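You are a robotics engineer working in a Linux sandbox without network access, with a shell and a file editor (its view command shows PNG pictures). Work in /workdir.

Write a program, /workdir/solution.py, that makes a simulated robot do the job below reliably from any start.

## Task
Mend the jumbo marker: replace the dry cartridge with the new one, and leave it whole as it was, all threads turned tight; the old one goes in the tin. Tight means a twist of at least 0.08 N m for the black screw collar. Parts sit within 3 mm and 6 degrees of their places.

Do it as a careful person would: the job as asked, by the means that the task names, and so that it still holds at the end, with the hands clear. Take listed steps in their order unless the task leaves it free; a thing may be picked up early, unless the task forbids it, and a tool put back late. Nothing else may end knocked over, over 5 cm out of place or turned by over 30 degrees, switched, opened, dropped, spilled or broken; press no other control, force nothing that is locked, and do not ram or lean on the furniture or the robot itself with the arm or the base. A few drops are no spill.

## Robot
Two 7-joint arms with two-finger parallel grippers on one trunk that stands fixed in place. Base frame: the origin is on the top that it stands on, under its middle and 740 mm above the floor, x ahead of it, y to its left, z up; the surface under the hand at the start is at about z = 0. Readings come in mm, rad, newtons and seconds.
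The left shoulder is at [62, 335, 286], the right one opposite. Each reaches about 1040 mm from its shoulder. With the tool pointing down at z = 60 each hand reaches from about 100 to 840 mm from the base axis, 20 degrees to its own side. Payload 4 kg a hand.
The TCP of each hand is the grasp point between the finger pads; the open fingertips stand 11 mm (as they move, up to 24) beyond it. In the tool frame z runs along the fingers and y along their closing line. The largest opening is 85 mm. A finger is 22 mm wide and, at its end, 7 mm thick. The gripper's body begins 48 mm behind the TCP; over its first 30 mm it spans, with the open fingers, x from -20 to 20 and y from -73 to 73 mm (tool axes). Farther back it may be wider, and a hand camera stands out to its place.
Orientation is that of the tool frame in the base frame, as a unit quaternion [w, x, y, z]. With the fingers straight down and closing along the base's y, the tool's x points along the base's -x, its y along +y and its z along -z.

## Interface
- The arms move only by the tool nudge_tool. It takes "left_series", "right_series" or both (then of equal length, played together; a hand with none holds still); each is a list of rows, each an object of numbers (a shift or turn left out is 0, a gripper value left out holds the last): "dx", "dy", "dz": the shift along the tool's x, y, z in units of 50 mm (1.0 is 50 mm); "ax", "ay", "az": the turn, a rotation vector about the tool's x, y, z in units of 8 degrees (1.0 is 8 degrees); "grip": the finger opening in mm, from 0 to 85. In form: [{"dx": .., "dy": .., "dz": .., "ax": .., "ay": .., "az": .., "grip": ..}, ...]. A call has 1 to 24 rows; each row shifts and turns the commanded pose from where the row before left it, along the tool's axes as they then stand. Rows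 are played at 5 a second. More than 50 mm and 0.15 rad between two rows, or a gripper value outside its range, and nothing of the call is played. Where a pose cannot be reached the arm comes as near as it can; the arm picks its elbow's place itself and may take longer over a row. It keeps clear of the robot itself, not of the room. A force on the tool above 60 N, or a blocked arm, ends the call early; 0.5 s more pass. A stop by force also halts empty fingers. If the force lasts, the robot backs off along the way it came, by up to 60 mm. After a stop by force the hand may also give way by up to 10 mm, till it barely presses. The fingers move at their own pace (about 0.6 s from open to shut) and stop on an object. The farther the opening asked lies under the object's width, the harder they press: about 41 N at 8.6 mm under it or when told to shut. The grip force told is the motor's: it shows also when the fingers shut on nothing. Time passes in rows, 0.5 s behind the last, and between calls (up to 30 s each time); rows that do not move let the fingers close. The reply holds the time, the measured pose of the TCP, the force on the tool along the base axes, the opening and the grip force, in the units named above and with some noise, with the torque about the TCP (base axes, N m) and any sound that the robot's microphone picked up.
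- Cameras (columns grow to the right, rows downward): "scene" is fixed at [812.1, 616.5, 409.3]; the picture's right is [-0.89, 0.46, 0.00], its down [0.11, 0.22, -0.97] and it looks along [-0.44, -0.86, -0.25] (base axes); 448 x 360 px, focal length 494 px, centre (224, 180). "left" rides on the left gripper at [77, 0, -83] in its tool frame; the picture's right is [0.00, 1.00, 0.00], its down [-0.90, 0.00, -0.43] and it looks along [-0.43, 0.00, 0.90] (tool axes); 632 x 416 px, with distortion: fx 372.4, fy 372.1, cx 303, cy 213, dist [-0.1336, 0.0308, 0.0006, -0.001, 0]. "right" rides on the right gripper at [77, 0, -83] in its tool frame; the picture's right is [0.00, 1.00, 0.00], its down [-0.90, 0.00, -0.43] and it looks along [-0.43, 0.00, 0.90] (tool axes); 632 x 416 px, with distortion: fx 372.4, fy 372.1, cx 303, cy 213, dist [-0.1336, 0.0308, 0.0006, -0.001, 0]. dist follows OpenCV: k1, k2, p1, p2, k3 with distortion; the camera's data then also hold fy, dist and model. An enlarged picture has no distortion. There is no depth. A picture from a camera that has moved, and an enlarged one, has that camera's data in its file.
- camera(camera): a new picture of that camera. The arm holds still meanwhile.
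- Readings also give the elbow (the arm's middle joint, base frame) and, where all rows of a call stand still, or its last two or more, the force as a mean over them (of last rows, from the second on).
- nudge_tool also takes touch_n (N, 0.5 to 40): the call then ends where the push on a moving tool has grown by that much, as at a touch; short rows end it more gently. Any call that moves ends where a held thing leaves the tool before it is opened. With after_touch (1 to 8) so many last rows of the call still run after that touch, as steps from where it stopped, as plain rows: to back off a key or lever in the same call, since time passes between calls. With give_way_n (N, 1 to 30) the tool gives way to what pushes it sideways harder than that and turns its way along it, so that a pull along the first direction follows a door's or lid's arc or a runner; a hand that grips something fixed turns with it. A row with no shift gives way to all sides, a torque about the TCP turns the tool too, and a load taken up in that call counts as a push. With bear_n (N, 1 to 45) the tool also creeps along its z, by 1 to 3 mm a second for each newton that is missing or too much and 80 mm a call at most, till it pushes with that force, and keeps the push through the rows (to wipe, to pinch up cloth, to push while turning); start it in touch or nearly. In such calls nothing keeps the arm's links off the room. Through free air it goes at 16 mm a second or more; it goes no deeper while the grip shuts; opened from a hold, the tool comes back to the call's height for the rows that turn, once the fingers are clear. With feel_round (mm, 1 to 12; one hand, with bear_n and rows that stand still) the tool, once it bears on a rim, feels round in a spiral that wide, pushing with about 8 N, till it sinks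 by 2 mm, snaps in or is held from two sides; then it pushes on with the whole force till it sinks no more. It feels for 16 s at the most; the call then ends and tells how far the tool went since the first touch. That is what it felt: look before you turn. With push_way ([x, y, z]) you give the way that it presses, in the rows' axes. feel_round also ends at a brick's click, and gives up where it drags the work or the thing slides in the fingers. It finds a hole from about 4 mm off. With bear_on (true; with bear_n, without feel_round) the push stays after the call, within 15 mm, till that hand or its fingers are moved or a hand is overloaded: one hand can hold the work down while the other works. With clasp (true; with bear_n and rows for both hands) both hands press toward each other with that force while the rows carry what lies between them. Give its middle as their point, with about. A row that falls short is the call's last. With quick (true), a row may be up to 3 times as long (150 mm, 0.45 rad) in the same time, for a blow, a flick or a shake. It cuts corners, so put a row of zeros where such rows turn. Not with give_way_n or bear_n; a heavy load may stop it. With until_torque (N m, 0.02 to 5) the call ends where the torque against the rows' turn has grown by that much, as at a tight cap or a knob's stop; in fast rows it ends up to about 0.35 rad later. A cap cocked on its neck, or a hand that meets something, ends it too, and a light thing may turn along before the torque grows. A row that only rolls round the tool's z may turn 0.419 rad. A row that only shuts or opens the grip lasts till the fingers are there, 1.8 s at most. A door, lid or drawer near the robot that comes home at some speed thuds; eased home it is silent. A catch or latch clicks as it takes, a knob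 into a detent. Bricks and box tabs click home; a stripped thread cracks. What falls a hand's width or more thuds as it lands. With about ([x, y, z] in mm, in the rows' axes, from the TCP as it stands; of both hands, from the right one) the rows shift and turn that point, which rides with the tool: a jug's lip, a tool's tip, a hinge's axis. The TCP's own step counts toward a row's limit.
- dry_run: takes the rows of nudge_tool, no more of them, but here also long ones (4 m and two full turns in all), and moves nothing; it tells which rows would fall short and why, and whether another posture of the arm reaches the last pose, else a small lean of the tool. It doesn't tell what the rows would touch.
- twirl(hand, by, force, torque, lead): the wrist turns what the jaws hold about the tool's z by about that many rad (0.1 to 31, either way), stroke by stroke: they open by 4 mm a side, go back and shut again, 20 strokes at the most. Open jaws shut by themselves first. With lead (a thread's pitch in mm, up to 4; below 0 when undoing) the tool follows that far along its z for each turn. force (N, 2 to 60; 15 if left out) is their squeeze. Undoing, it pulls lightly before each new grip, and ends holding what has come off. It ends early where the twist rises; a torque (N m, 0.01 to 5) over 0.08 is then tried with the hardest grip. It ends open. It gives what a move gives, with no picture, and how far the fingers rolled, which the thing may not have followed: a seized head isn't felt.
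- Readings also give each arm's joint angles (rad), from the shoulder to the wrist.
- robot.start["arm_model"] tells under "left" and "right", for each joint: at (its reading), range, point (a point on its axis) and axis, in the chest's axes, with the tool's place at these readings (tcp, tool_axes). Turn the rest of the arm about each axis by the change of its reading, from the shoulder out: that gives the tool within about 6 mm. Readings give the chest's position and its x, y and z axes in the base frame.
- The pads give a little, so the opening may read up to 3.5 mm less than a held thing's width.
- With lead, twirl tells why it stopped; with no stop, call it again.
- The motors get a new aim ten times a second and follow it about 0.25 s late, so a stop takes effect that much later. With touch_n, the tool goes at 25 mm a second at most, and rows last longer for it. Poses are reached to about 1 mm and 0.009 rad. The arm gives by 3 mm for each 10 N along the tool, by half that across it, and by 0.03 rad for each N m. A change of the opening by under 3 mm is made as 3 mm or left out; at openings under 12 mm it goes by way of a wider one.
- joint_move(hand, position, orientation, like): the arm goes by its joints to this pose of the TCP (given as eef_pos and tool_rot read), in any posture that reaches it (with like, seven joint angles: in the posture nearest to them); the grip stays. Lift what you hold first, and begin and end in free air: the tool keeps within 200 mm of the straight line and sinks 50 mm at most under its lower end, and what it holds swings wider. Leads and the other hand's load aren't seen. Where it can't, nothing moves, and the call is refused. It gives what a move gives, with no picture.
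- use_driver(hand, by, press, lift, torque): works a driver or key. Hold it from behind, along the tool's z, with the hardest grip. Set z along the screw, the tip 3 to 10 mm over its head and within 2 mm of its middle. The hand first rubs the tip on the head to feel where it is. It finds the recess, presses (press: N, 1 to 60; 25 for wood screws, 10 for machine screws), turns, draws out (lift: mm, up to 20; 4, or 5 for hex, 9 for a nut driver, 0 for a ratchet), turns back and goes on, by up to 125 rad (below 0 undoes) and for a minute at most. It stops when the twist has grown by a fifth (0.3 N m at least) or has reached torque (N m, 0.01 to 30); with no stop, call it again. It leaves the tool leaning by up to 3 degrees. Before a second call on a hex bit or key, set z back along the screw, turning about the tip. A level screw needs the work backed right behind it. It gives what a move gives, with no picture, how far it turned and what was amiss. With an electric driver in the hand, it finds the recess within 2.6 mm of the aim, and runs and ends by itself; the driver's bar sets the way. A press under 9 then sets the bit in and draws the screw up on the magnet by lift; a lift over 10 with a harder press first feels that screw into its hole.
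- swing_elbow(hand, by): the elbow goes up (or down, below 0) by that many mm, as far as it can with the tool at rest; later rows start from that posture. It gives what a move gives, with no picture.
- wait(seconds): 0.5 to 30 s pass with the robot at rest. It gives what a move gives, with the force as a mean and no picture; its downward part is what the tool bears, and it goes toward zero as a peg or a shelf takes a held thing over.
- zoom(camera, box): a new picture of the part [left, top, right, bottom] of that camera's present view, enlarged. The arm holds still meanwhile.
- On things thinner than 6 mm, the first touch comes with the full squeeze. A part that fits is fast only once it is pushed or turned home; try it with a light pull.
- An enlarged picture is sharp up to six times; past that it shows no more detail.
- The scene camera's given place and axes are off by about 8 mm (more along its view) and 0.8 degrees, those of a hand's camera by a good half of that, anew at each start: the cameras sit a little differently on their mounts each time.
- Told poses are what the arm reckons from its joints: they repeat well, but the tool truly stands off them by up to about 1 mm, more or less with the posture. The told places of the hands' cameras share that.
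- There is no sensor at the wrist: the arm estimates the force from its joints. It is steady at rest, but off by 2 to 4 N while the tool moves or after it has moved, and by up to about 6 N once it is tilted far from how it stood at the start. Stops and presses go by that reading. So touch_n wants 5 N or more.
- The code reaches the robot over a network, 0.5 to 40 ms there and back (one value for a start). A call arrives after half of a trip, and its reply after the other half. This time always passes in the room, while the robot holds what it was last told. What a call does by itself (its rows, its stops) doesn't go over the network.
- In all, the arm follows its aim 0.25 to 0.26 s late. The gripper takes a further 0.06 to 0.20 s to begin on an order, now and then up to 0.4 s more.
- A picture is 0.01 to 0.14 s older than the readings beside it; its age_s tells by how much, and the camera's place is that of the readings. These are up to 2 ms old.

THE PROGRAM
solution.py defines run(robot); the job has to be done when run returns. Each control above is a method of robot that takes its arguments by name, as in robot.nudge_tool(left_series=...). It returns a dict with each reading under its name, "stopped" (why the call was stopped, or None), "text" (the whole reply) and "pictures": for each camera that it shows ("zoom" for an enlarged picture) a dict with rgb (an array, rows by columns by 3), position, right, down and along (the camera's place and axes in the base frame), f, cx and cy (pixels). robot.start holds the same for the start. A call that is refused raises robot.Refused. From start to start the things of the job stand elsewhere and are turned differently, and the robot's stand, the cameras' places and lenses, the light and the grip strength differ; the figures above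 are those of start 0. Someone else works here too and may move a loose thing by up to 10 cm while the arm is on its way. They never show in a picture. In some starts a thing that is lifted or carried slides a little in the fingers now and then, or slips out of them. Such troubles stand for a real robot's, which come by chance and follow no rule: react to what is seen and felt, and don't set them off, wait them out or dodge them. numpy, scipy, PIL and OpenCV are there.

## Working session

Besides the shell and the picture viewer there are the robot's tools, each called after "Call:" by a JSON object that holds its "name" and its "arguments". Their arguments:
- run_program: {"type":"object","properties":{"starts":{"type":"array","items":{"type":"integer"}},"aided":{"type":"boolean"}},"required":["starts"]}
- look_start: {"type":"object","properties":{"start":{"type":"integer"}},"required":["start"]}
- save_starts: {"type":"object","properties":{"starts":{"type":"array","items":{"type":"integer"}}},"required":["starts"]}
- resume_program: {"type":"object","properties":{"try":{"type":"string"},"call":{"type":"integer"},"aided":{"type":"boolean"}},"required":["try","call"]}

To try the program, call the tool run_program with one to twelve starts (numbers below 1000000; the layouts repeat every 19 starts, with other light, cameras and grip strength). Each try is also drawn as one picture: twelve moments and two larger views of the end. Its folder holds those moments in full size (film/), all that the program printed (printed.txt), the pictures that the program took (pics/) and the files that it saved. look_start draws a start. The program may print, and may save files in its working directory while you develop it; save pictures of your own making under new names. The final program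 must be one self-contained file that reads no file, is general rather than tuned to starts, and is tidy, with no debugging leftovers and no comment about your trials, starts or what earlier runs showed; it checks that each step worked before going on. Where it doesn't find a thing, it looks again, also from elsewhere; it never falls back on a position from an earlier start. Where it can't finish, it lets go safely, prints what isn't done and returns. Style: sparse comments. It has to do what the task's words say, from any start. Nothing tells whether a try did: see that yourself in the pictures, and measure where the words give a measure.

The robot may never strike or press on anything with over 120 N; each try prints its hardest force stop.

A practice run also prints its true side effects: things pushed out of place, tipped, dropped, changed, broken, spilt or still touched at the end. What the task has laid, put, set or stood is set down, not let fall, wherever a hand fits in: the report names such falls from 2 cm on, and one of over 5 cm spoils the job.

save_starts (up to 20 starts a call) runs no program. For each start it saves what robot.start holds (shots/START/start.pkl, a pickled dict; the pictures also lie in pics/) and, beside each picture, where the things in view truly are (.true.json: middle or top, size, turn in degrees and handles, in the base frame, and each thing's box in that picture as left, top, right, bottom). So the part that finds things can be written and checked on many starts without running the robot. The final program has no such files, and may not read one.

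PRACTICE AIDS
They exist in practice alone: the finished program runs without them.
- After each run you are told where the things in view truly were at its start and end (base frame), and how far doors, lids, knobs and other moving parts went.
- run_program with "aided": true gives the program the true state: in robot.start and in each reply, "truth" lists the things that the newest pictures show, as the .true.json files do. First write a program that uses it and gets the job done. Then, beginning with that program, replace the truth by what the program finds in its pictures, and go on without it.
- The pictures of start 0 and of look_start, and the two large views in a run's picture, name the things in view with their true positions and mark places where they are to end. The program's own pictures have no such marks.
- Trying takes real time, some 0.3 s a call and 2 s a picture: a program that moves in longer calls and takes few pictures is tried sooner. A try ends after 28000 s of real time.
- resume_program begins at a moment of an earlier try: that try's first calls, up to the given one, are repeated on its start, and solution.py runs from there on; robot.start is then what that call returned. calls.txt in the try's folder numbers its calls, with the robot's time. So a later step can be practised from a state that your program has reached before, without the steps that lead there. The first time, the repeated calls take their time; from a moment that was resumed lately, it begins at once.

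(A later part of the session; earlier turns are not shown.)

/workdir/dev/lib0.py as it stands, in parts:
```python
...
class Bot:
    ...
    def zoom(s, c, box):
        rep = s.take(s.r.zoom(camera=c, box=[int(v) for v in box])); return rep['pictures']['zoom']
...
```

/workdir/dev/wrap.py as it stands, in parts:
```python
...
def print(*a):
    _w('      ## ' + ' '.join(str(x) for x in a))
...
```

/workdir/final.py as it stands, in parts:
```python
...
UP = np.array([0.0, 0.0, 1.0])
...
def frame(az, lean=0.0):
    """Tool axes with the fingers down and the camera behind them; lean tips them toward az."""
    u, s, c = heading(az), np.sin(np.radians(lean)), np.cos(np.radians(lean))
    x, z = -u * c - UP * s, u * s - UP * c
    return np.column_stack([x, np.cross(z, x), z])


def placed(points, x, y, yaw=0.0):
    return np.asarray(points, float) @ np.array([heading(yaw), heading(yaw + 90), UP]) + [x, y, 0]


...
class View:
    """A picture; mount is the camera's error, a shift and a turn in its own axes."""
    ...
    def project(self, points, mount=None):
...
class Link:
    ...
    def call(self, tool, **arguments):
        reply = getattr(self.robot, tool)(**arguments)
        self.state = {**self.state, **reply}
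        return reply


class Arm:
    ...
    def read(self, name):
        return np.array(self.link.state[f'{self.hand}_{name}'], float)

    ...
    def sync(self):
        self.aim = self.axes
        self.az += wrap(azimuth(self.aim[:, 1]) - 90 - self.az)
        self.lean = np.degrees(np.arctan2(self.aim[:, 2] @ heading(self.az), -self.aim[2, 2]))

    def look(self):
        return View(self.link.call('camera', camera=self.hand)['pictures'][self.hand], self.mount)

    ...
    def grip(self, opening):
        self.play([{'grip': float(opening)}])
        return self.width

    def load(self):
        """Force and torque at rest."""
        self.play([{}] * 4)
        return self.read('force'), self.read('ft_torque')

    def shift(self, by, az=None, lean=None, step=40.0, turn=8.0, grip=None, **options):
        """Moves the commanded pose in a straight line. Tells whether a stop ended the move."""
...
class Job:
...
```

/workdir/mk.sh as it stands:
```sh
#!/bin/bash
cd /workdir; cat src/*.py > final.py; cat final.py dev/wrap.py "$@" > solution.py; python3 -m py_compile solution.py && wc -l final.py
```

Call:
{"name": "run_program", "arguments": {"starts": [1], "aided": true}}

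```text
start 1: the program ran to its end; ended at 7 s after 5 calls; force stops 0; side effects: none; picture: runs/018_start1/film.png
truly, at the start (base frame, mm): cartridge middle [424.0, 170.0, 69.0], turned 90.0 degrees; black screw collar middle [430.0, 0.0, 122.0], turned 90.0 degrees; jumbo marker cap middle [430.0, 0.0, 150.0], turned 90.0 degrees; tin top [460.0, -210.0, 13.0], turned 90.0 degrees; jumbo marker barrel middle [430.0, 0.0, 63.0], turned 90.0 degrees; jumbo marker leaflet middle [184.0, 8.0, 133.0], turned 92.0 degrees; tin middle [460.0, -210.0, 23.0], turned 90.0 degrees; refill work board middle [460.0, 0.0, 22.0], turned 90.0 degrees
truly, at the end (base frame, mm): cartridge middle [424.0, 170.0, 69.0], turned 90.0 degrees; black screw collar middle [430.0, 0.0, 122.0], turned 90.0 degrees; jumbo marker cap middle [430.0, 0.0, 150.0], turned 90.0 degrees; tin top [460.0, -210.0, 13.0], turned 90.0 degrees; tin middle [460.0, -210.0, 23.0], turned 90.0 degrees; jumbo marker barrel middle [430.0, 0.0, 63.0], turned 90.0 degrees; refill work board middle [460.0, 0.0, 22.0], turned 90.0 degrees; jumbo marker leaflet middle [184.0, 8.0, 133.0], turned 92.0 degrees
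```

```bash
cd /workdir; cat > dev/load.py <<'E'
import json,glob,sys,re
exec(''.join(open(f).read() for f in sorted(glob.glob('/workdir/src/*.py'))))
np.set_printoptions(precision=2, suppress=True, linewidth=170)
def pic(f):
    d = json.load(open(f[:-4]+'.json')); d['rgb'] = cv2.imread(f)[..., ::-1]; return d
E
cat > dev/t2.py <<'E'
exec(open('dev/load.py').read())
ims=[]
for f,az in zip(sorted(glob.glob('runs/018_start1/pics/*zoom.png')),(-27,63)):
    v=View(pic(f)); R=frame(az); k=3
    a,z=np.meshgrid(np.arange(-115,115,1/k),np.arange(-200,30,1/k))
    ax=R[:,0] if az<0 else R[:,1]
    U=v.project(np.array([480,-140,200])+a[...,None]*ax+z[...,None]*R[:,2]).astype(np.float32)
    im=cv2.remap((v.rgb/255)**0.6*255,U[...,0],U[...,1],1)[...,::-1].astype(np.uint8).copy()
    for x in range(-100,101,20):
        for zz in range(-200,30,20): cv2.circle(im,((x+115)*k,(zz+200)*k),2,(0,0,255) if x and zz else (0,255,255),-1)
    ims.append(im)
cv2.imwrite('v/m.png',np.hstack(ims))
E
python3 dev/t2.py
```

```text
(no output)
```

View /workdir/v/m.png

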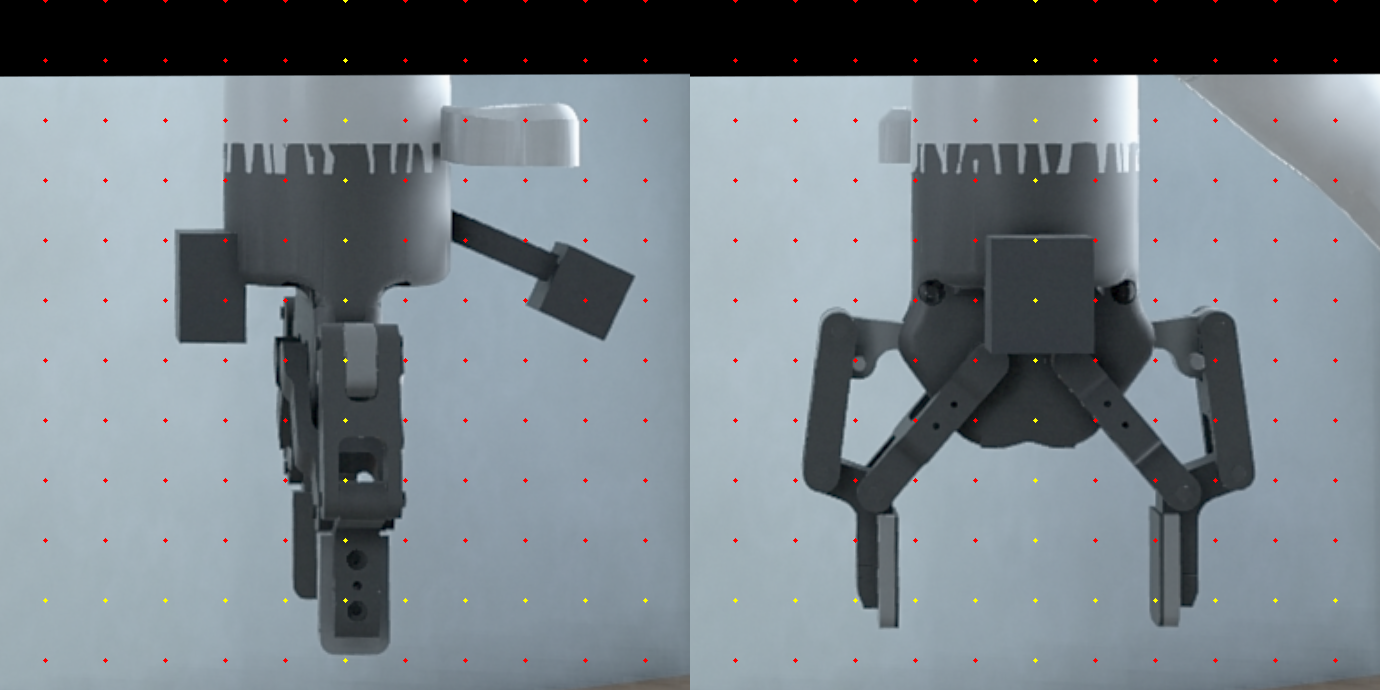

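```bash
cd /workdir; sed -i 's/\[:170\]/[:260]/' dev/wrap.py; cat > dev/p2.py <<'E'
def _run(robot):
    j = Job(robot); L, R = j.left, j.right
    L.az = 74.0; L.sync()
    L.grip(45); L.shift(UP*0, 290); L.grip(30)
    for i in range(10):
        s = L.shift(-UP*30/180, L.az-30, turn=4)
    L.grip(45); L.shift(UP*0, 290); L.grip(30)
    for i in range(10):
        s = L.shift(-UP*30/180, L.az-30, turn=4)
    R.look()
    L.grip(50); L.shift(UP*100, 100)
    rng = np.random.default_rng(0)
    cmd = L.position
    for gain in (0.0, 0.25, 0.5):
        E = []
        for i in range(10):
            goal = np.round(np.array([440, 60, 240]) + rng.uniform(-25, 25, 3), 1)
            L.shift(goal - cmd, step=20); cmd = goal.copy(); e = [L.position - goal]
            for k in range(2):
                d = np.round(-gain * e[-1], 1) if gain else np.array([0, 0, 0.1 * (-1)**k])
                L.shift(d); cmd = cmd + d; e.append(L.position - goal)
            E.append(e)
        E = np.array(E); print('gain', gain, 'mean', E.mean(0).ravel(), 'std', E.std(0).ravel())
E
./mk.sh dev/p2.py
```

```text
558 final.py
```

Call:
{"name": "resume_program", "arguments": {"try": "runs/017_start1", "call": 227, "aided": true}}

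```text
start 1: the program ran to its end; ended at 486 s after 121 calls; force stops 0; side effects: jumbo barrel is still touched; picture: runs/019_start1/film.png
truly, at the start (base frame, mm): cartridge middle [424.0, 170.0, 69.0], turned 90.0 degrees; black screw collar middle [430.0, 0.0, 122.0], turned 90.0 degrees; jumbo marker cap middle [430.0, 0.0, 150.0], turned 90.0 degrees; tin top [460.0, -210.0, 13.0], turned 90.0 degrees; jumbo marker barrel middle [430.0, 0.0, 63.0], turned 90.0 degrees; jumbo marker leaflet middle [184.0, 8.0, 133.0], turned 92.0 degrees; tin middle [460.0, -210.0, 23.0], turned 90.0 degrees; refill work board middle [460.0, 0.0, 22.0], turned 90.0 degrees
truly, at the end (base frame, mm): cartridge middle [431.0, -1.0, 74.0], turned 80.0 degrees; felt nib middle [430.0, 0.0, 138.0], turned 80.0 degrees; black screw collar middle [431.0, -1.0, 122.0], turned -161.0 degrees; jumbo marker cap middle [500.0, 80.0, 27.0], turned 178.0 degrees; dry cartridge middle [441.0, -167.0, 23.0], turned 3.0 degrees; tin top [458.0, -172.0, 13.0], turned 89.0 degrees; jumbo marker barrel middle [431.0, -1.0, 63.0], turned 80.0 degrees; refill work board middle [460.0, 0.0, 22.0], turned 90.0 degrees; tin middle [458.0, -172.0, 23.0], turned 89.0 degrees; jumbo marker leaflet middle [184.0, 8.0, 133.0], turned 92.0 degrees
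```

```bash
cd /workdir; sed -n 1,36p runs/019_start1/log.txt | sed -E 's/(NEW|NIB)\([^)]*\) ?//g' | cut -c1-190; grep "##" runs/019_start1/log.txt
```

```text
start   {COL(430,1,123,120,0) CAP(500,80,27,178,0) BAR(431,1,63,89,0) BOARD(460,0,22,90,0) TIN(458,-172,23,89,0) LEAF(184,8,133,92,0)}
1 nud l t349 [430.2,0.0,127.5] az73.9 ln0.0 F[1.0,-1.1,-0.2] Tz0.23 w45.2 g0 oz71.6 oT0.09    {BAR(431,0,63,89,0)}
2 nud l t354 [429.7,-0.1,127.4] az-100.9 ln-0.1 F[0.0,0.5,0.5] Tz0.09 w45.2 g0 oz71.6 oT0.09 
3 nud l t356 [429.6,0.4,127.8] az-69.9 ln0.3 F[0.8,0.2,0.4] Tz-0.04 w45.2 g0 oz71.6 oT0.08 
4 nud l t357 [430.5,-0.1,128.3] az-70.2 ln0.2 F[1.4,-1.7,1.8] Tz-0.02 w32.4 g17 oz71.6 oT0.1    {BAR(430,1,63,89,0)}
5 nud l t359 [429.8,-0.2,128.1] az-100.1 ln0.2 F[1.6,-1.1,2.5] Tz0.17 w32.4 g16 oz71.5 oT0.32    {COL(430,1,123,90,0)}
6 nud l t361 [429.4,-0.0,127.9] az-130.1 ln0.0 F[0.7,-0.7,2.3] Tz0.02 w32.4 g17 oz71.5 oT0.29    {COL(430,1,123,60,0)}
7 nud l t363 [429.4,0.3,127.7] az-160.0 ln0.2 F[-0.2,1.4,3.3] Tz0.09 w32.4 g17 oz71.5 oT0.27    {COL(431,0,123,30,0) BAR(431,0,63,89,0)}
8 nud l t365 [429.6,0.6,127.4] az-190.2 ln0.4 F[0.5,0.3,4.1] Tz0.29 w32.4 g17 oz71.5 oT0.12    {COL(431,0,123,0,0)}
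9 nud l t367 [429.5,1.0,127.2] az-220.1 ln0.0 F[0.2,0.8,3.1] Tz0.18 w32.4 g17 oz71.5 oT0.1    {COL(431,0,122,-30,0)}
10 nud l t370 [430.2,1.3,127.1] az-250.2 ln0.2 F[1.7,1.5,3.1] Tz-0.01 w32.4 g16 oz71.6 oT-0.16    {COL(431,0,122,-60,0)}
11 nud l t372 [430.2,1.3,127.0] az80.1 ln0.2 F[1.7,2.0,3.1] Tz0.11 w32.4 g17 oz71.6 oT-0.11    {COL(430,0,122,-90,0) BAR(430,0,63,89,0)}
12 nud l t374 [430.9,1.2,126.9] az49.9 ln0.0 F[1.9,1.1,2.5] Tz0.16 w32.4 g17 oz71.5 oT-0.11    {COL(430,0,122,-120,0)}
13 nud l t376 [431.0,0.7,126.8] az20.1 ln0.2 F[3.6,1.8,3.6] Tz0.22 w32.4 g17 oz71.6 oT-0.13    {COL(430,0,122,-150,0) BAR(430,0,63,88,0)}
14 nud l t378 [429.4,-0.3,126.5] az-9.8 ln-0.3 F[0.5,1.1,3.2] Tz0.25 w32.8 g18 oz71.5 oT-0.29    {COL(431,-1,122,-160,0) BAR(431,-1,63,81,0)}
15 nud l t379 [430.0,0.3,125.5] az-10.1 ln0.0 F[0.7,-0.8,-0.6] Tz0.05 w45.2 g0 oz71.5 oT0.08    {COL(430,-1,122,-160,0) BAR(430,-1,63,81,0) TIN(458,-171,23,89,0)}
16 nud l t384 [430.3,0.2,125.8] az-180.5 ln-0.0 F[0.4,-1.4,0.3] Tz0.2 w45.2 g0 oz71.5 oT0.08    {COL(431,-1,122,-160,0)}
17 nud l t388 [430.1,-0.4,125.9] az-70.0 ln0.2 F[0.6,0.1,1.0] Tz0.25 w45.2 g0 oz71.5 oT0.1    {BAR(431,-1,63,81,0)}
18 nud l t389 [430.1,0.1,126.0] az-70.3 ln0.3 F[2.4,-1.5,0.8] Tz0.31 w32.8 g16 oz71.6 oT-0.12    {COL(430,0,122,-160,0) BAR(430,-1,63,81,0)}
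19 nud l t391 [430.5,0.7,125.8] az-99.6 ln0.2 F[1.5,0.3,2.0] Tz0.43 w32.8 g22 oz71.5 oT-0.16    {COL(430,-1,122,-161,0)}
20 nud l t393 [430.2,-0.1,125.9] az-129.8 ln0.1 F[3.8,-1.6,3.1] Tz0.53 w32.8 g22 oz71.6 oT-0.07 
21 nud l t395 [429.9,-0.5,125.8] az-159.9 ln-0.2 F[2.1,-1.8,1.6] Tz0.48 w32.8 g22 oz71.6 oT-0.18    {BAR(430,-1,63,80,0)}
22 nud l t398 [429.3,0.0,125.2] az-189.9 ln-0.0 F[0.6,0.2,0.3] Tz0.24 w32.8 g20 oz71.6 oT0.07    {COL(431,0,122,-161,0) BAR(431,-1,63,80,0)}
23 nud l t400 [429.5,0.8,125.2] az-220.1 ln-0.0 F[-0.8,0.6,2.5] Tz0.2 w32.8 g20 oz71.6 oT-0.06    {COL(431,-1,122,-161,0) TIN(458,-172,23,89,0)}
24 nud l t402 [430.0,0.5,125.0] az-249.6 ln0.0 F[0.2,0.8,4.6] Tz0.47 w32.8 g20 oz71.6 oT-0.11    {COL(431,-1,122,-162,0)}
25 nud l t404 [430.5,0.3,124.5] az80.2 ln0.0 F[1.6,0.0,3.0] Tz0.44 w32.8 g20 oz71.6 oT-0.13    {COL(430,-1,122,-162,0) BAR(430,-1,63,80,0)}
26 nud l t406 [430.1,-0.2,124.4] az50.2 ln-0.2 F[3.4,-1.6,1.6] Tz0.46 w32.8 g20 oz71.6 oT-0.1 
27 nud l t408 [429.8,-0.7,124.3] az20.0 ln0.0 F[2.0,-1.6,2.8] Tz0.26 w32.8 g20 oz71.6 oT-0.37    {COL(431,-1,122,-162,0) BAR(431,-1,63,80,0)}
28 nud l t410 [430.7,-0.3,124.1] az-9.9 ln0.2 F[2.9,-1.9,1.9] Tz0.51 w32.8 g21 oz71.6 oT-0.05    {COL(430,0,122,-162,0) BAR(430,0,63,80,0)}
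29 cam r
30 nud l t411 [429.9,0.5,122.9] az-10.4 ln0.1 F[1.1,-0.2,0.2] Tz-0.04 w50.1 g0 oz71.6 oT0.26    {COL(431,-1,122,-161,0) BAR(431,-1,63,80,0)}
31 nud l t415 [430.2,-0.1,224.1] az-260.2 ln-0.3 F[0.7,-0.1,-0.7] Tz0.15 w50.1 g0 oz71.6 oT0.27    {}
32 nud l t416 [446.7,49.7,216.5] az-260.3 ln-0.3 F[-0.4,-1.1,-0.4] Tz-0.08 w50.1 g0 oz71.6 oT0.26    {}
33 nud l t416 [446.7,49.4,216.4] az-260.3 ln-0.1 F[-0.3,-1.1,-0.4] Tz-0.12 w50.1 g0 oz71.6 oT0.25    {}
34 nud l t417 [446.6,49.4,216.3] az-260.3 ln-0.1 F[-0.3,-1.2,-0.4] Tz-0.1 w50.1 g0 oz71.6 oT0.26 
35 nud l t418 [415.8,76.6,260.1] az-260.3 ln-0.3 F[1.1,-0.5,0.2] Tz0.12 w50.1 g0 oz71.6 oT0.26 
      ## gain 0.0 mean [-0.18  0.6  -0.73 -0.13  0.51 -0.73 -0.13  0.5  -0.74] std [0.3  0.29 0.52 0.29 0.15 0.29 0.29 0.15 0.25]
      ## gain 0.25 mean [ 0.12  0.59 -0.6   0.02  0.39 -0.62  0.07  0.24 -0.41] std [0.49 0.16 0.24 0.24 0.23 0.25 0.26 0.31 0.36]
      ## gain 0.5 mean [ 0.6   0.46 -0.59  0.54  0.07 -0.41  0.25  0.09 -0.05] std [0.35 0.25 0.25 0.14 0.38 0.27 0.36 0.33 0.43]
```

```bash
cd /workdir; cat > dev/p3.py <<'E'
def _run(robot):
    j = Job(robot); L, R = j.left, j.right
    L.az = 74.0; L.sync()
    L.grip(45); L.shift(UP*0, 200)
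    R.look()
    for k in range(3):
        r = j.link.call('twirl', hand='left', by=8.0, force=15, torque=0.2, lead=2); L.sync()
        print(r['text'][-700:], [k for k in r])
        R.look()
    L.grip(0)
    for i in range(12):
        L.shift(UP*0, L.az+1)
E
./mk.sh dev/p3.py
```

```text
558 final.py
```

Call:
{"name": "resume_program", "arguments": {"try": "runs/017_start1", "call": 227, "aided": true}}

```text
start 1: the program ran to its end; ended at 415 s after 22 calls; force stops 0; side effects: jumbo barrel is still touched; jumbo collar is still touched; picture: runs/020_start1/film.png
truly, at the start (base frame, mm): cartridge middle [424.0, 170.0, 69.0], turned 90.0 degrees; black screw collar middle [430.0, 0.0, 122.0], turned 90.0 degrees; jumbo marker cap middle [430.0, 0.0, 150.0], turned 90.0 degrees; tin top [460.0, -210.0, 13.0], turned 90.0 degrees; jumbo marker barrel middle [430.0, 0.0, 63.0], turned 90.0 degrees; jumbo marker leaflet middle [184.0, 8.0, 133.0], turned 92.0 degrees; tin middle [460.0, -210.0, 23.0], turned 90.0 degrees; refill work board middle [460.0, 0.0, 22.0], turned 90.0 degrees
truly, at the end (base frame, mm): felt nib middle [431.0, 0.0, 138.0], turned 78.0 degrees; black screw collar middle [431.0, -1.0, 122.0], turned -152.0 degrees; jumbo marker cap middle [500.0, 80.0, 27.0], turned 178.0 degrees; dry cartridge middle [441.0, -166.0, 23.0], turned 3.0 degrees; tin top [458.0, -171.0, 13.0], turned 89.0 degrees; jumbo marker barrel middle [431.0, -1.0, 63.0], turned 78.0 degrees; refill work board middle [460.0, 0.0, 22.0], turned 90.0 degrees; tin middle [458.0, -171.0, 23.0], turned 89.0 degrees; jumbo marker leaflet middle [184.0, 8.0, 133.0], turned 92.0 degrees
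```

```bash
cd /workdir; sed -E 's/(NEW|NIB)\([^)]*\) ?//g' runs/020_start1/log.txt | grep -v "^left_\|^right_\|^chest\|joints allow"| cut -c1-420
```

```text
start   {COL(430,1,123,120,0) CAP(500,80,27,178,0) DRY(441,-167,23,3,90) BAR(431,1,63,89,0) BOARD(460,0,22,90,0) TIN(458,-172,23,89,0) LEAF(184,8,133,92,0)}
1 nud l t349 [430.2,0.0,127.5] az73.9 ln0.0 F[1.0,-1.1,-0.2] Tz0.23 w45.2 g0 oz71.6 oT0.09    {BAR(431,0,63,89,0)}
2 nud l t353 [429.6,0.5,127.5] az-160.1 ln0.1 F[1.0,0.9,0.1] Tz0.19 w45.2 g0 oz71.6 oT0.08 
3 cam r
4 twi l t382 [430.4,1.1,126.3] az-261.9 ln0.2 F[0.9,-1.4,0.6] Tz0.08 w48.0 g0 oz71.5 oT0.24  >> fingers rolled: 4.73 | strokes: 4 | stopped: the twist at the wrist rose to the torque asked for   {COL(431,-1,122,-160,0) DRY(441,-166,23,3,90) BAR(431,-1,63,81,0) TIN(458,-171,23,89,0)}
      ## t_torque: [0.15, 0.26, 0.08]
fingers rolled: 4.73
strokes: 4
stopped: the twist at the wrist rose to the torque asked for ['stopped', 'text', 'clock', 'left_eef_pos', 'left_tool_rot', 'left_force', 'left_mean force', 'left_ft_torque', 'left_width', 'left_grasp_force', 'left_joint angles', 'left_elbow', 'right_eef_pos', 'right_tool_rot', 'right_force', 'right_mean force', 'right_ft_torque', 'right_width', 'right_grasp_force', 'right_joint angles', 'right_elbow', 'chest position
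5 cam r
6 twi l t393 [430.5,1.6,126.4] az-263.5 ln0.2 F[0.6,-1.2,0.4] Tz0.2 w48.0 g0 oz71.5 oT-0.12  >> fingers rolled: 0.017 | strokes: 2 | stopped: the twist at the wrist rose to the torque asked for   {COL(431,-1,122,-161,0) BAR(431,-1,63,79,0)}
      ## torque: [0.09, 0.23, 0.2]
fingers rolled: 0.017
strokes: 2
stopped: the twist at the wrist rose to the torque asked for ['stopped', 'text', 'clock', 'left_eef_pos', 'left_tool_rot', 'left_force', 'left_mean force', 'left_ft_torque', 'left_width', 'left_grasp_force', 'left_joint angles', 'left_elbow', 'right_eef_pos', 'right_tool_rot', 'right_force', 'right_mean force', 'right_ft_torque', 'right_width', 'right_grasp_force', 'right_joint angles', 'right_elbow', 'chest position
7 cam r
8 twi l t405 [430.6,1.9,126.5] az-267.4 ln0.3 F[0.4,0.1,0.4] Tz0.27 w48.0 g0 oz71.5 oT0.14  >> fingers rolled: 0.035 | strokes: 2 | stopped: the twist at the wrist rose to the torque asked for   {COL(431,-1,122,-163,0) BAR(431,-1,63,77,0)}
      ## orque: [0.06, 0.1, 0.27]
fingers rolled: 0.035
strokes: 2
stopped: the twist at the wrist rose to the torque asked for ['stopped', 'text', 'clock', 'left_eef_pos', 'left_tool_rot', 'left_force', 'left_mean force', 'left_ft_torque', 'left_width', 'left_grasp_force', 'left_joint angles', 'left_elbow', 'right_eef_pos', 'right_tool_rot', 'right_force', 'right_mean force', 'right_ft_torque', 'right_width', 'right_grasp_force', 'right_joint angles', 'right_elbow', 'chest position
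9 cam r
10 nud l t406 [430.5,1.9,126.6] az-267.4 ln0.3 F[0.0,0.1,0.7] Tz0.24 w32.0 g44 oz71.5 oT0.19 
11 nud l t407 [430.2,1.9,126.6] az-266.9 ln0.3 F[-0.1,-0.5,0.2] Tz0.04 w32.0 g44 oz71.5 oT0.23    {COL(430,0,122,-163,0) BAR(430,0,63,78,0)}
12 nud l t408 [430.1,1.8,126.7] az-265.5 ln0.1 F[1.1,0.0,0.8] Tz-0.04 w32.0 g44 oz71.6 oT0.26    {COL(430,0,122,-162,0)}
13 nud l t408 [430.6,1.4,126.7] az-264.9 ln0.3 F[-0.2,1.3,0.4] Tz-0.12 w32.0 g44 oz71.5 oT0.18    {COL(431,-1,122,-161,0) BAR(431,-1,63,78,0)}
14 nud l t409 [430.1,1.8,126.7] az-263.5 ln0.1 F[0.1,0.0,-0.3] Tz-0.02 w32.0 g44 oz71.6 oT0.03    {COL(430,0,122,-159,0) BAR(430,0,63,78,0)}
15 nud l t410 [430.6,1.4,126.7] az-262.8 ln0.3 F[-1.4,0.8,0.1] Tz0.06 w32.0 g44 oz71.5 oT0.1    {COL(431,-1,122,-159,0) BAR(431,-1,63,78,0)}
16 nud l t410 [430.6,1.4,126.7] az-261.9 ln0.3 F[-1.4,1.2,-0.7] Tz0.02 w32.0 g44 oz71.5 oT0.08    {COL(431,-1,122,-158,0)}
17 nud l t411 [430.2,1.5,126.7] az-260.8 ln0.2 F[0.1,-0.3,-0.4] Tz-0.07 w32.0 g43 oz71.5 oT0.07    {COL(430,-1,122,-157,0) BAR(430,-1,63,78,0)}
18 nud l t412 [430.2,1.5,126.7] az-260.0 ln0.4 F[0.8,0.0,0.0] Tz-0.04 w32.0 g44 oz71.5 oT0.09    {COL(430,-1,122,-156,0)}
19 nud l t413 [429.9,1.7,126.8] az-258.7 ln0.1 F[0.8,-0.7,0.6] Tz-0.1 w32.0 g44 oz71.6 oT0.21    {COL(430,0,122,-155,0) BAR(430,0,63,78,0)}
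20 nud l t413 [430.4,1.4,126.7] az-257.9 ln0.4 F[-1.0,0.6,0.7] Tz-0.08 w32.0 g44 oz71.5 oT0.23    {COL(431,-1,122,-154,0) BAR(431,-1,63,78,0)}
21 nud l t414 [430.1,1.6,126.8] az-256.8 ln0.2 F[-0.5,-0.4,-0.5] Tz-0.09 w32.0 g44 oz71.5 oT0.16    {COL(430,0,122,-153,0)}
22 nud l t415 [430.3,1.4,126.8] az-256.0 ln0.4 F[-1.0,0.8,-0.1] Tz-0.12 w32.0 g43 oz71.5 oT-0.02    {COL(431,-1,122,-152,0)}
```

```bash
cd /workdir; cat > dev/t3.py <<'E'
exec(open('dev/load.py').read())
import pickle
ims=[]
for s in list(range(0,38,2))[:18]:
    d=pickle.load(open(f'shots/{s}/start.pkl','rb')); T=json.load(open(f'shots/{s}/pics/000_scene.true.json'))['things']
    cap=[t for t in T if t['name']=='jumbo marker cap'][0]
    v=View(d['pictures']['right'])
    g=np.stack(np.meshgrid(np.arange(-110,170,10.),np.arange(-300,300,10.),[9]),-1).reshape(-1,3)
    U=np.rint(v.project(placed(g,*cap['centre'][:2],cap['yaw']-90))).astype(int); U=U[(U[:,0]>=0)&(U[:,0]<632)&(U[:,1]>=0)&(U[:,1]<416)]
    L=np.log(cv2.GaussianBlur(v.rgb,(0,0),1.5)+8); ref=np.median(L[U[:,1],U[:,0]],0); c=L-ref
    a=c[...,0]+c[...,2]-2*c[...,1]; b=c[...,0]-c[...,2]
    tin=(a>0.07)&(np.abs(b)<0.25)
    im=v.rgb[...,::-1].astype(np.uint8).copy()
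    m=np.dstack([np.clip(a*800,0,255),tin*120,np.clip(c.mean(2)*200,0,255)]).astype(np.uint8)
    ims.append(np.vstack([cv2.resize(im[:300],None,fx=.45,fy=.45),cv2.resize(m[:300],None,fx=.45,fy=.45)]))
cv2.imwrite('v/m.png',np.vstack([np.hstack(ims[i:i+6]) for i in (0,6,12)]))
E
python3 dev/t3.py
```

```text
(no output)
```

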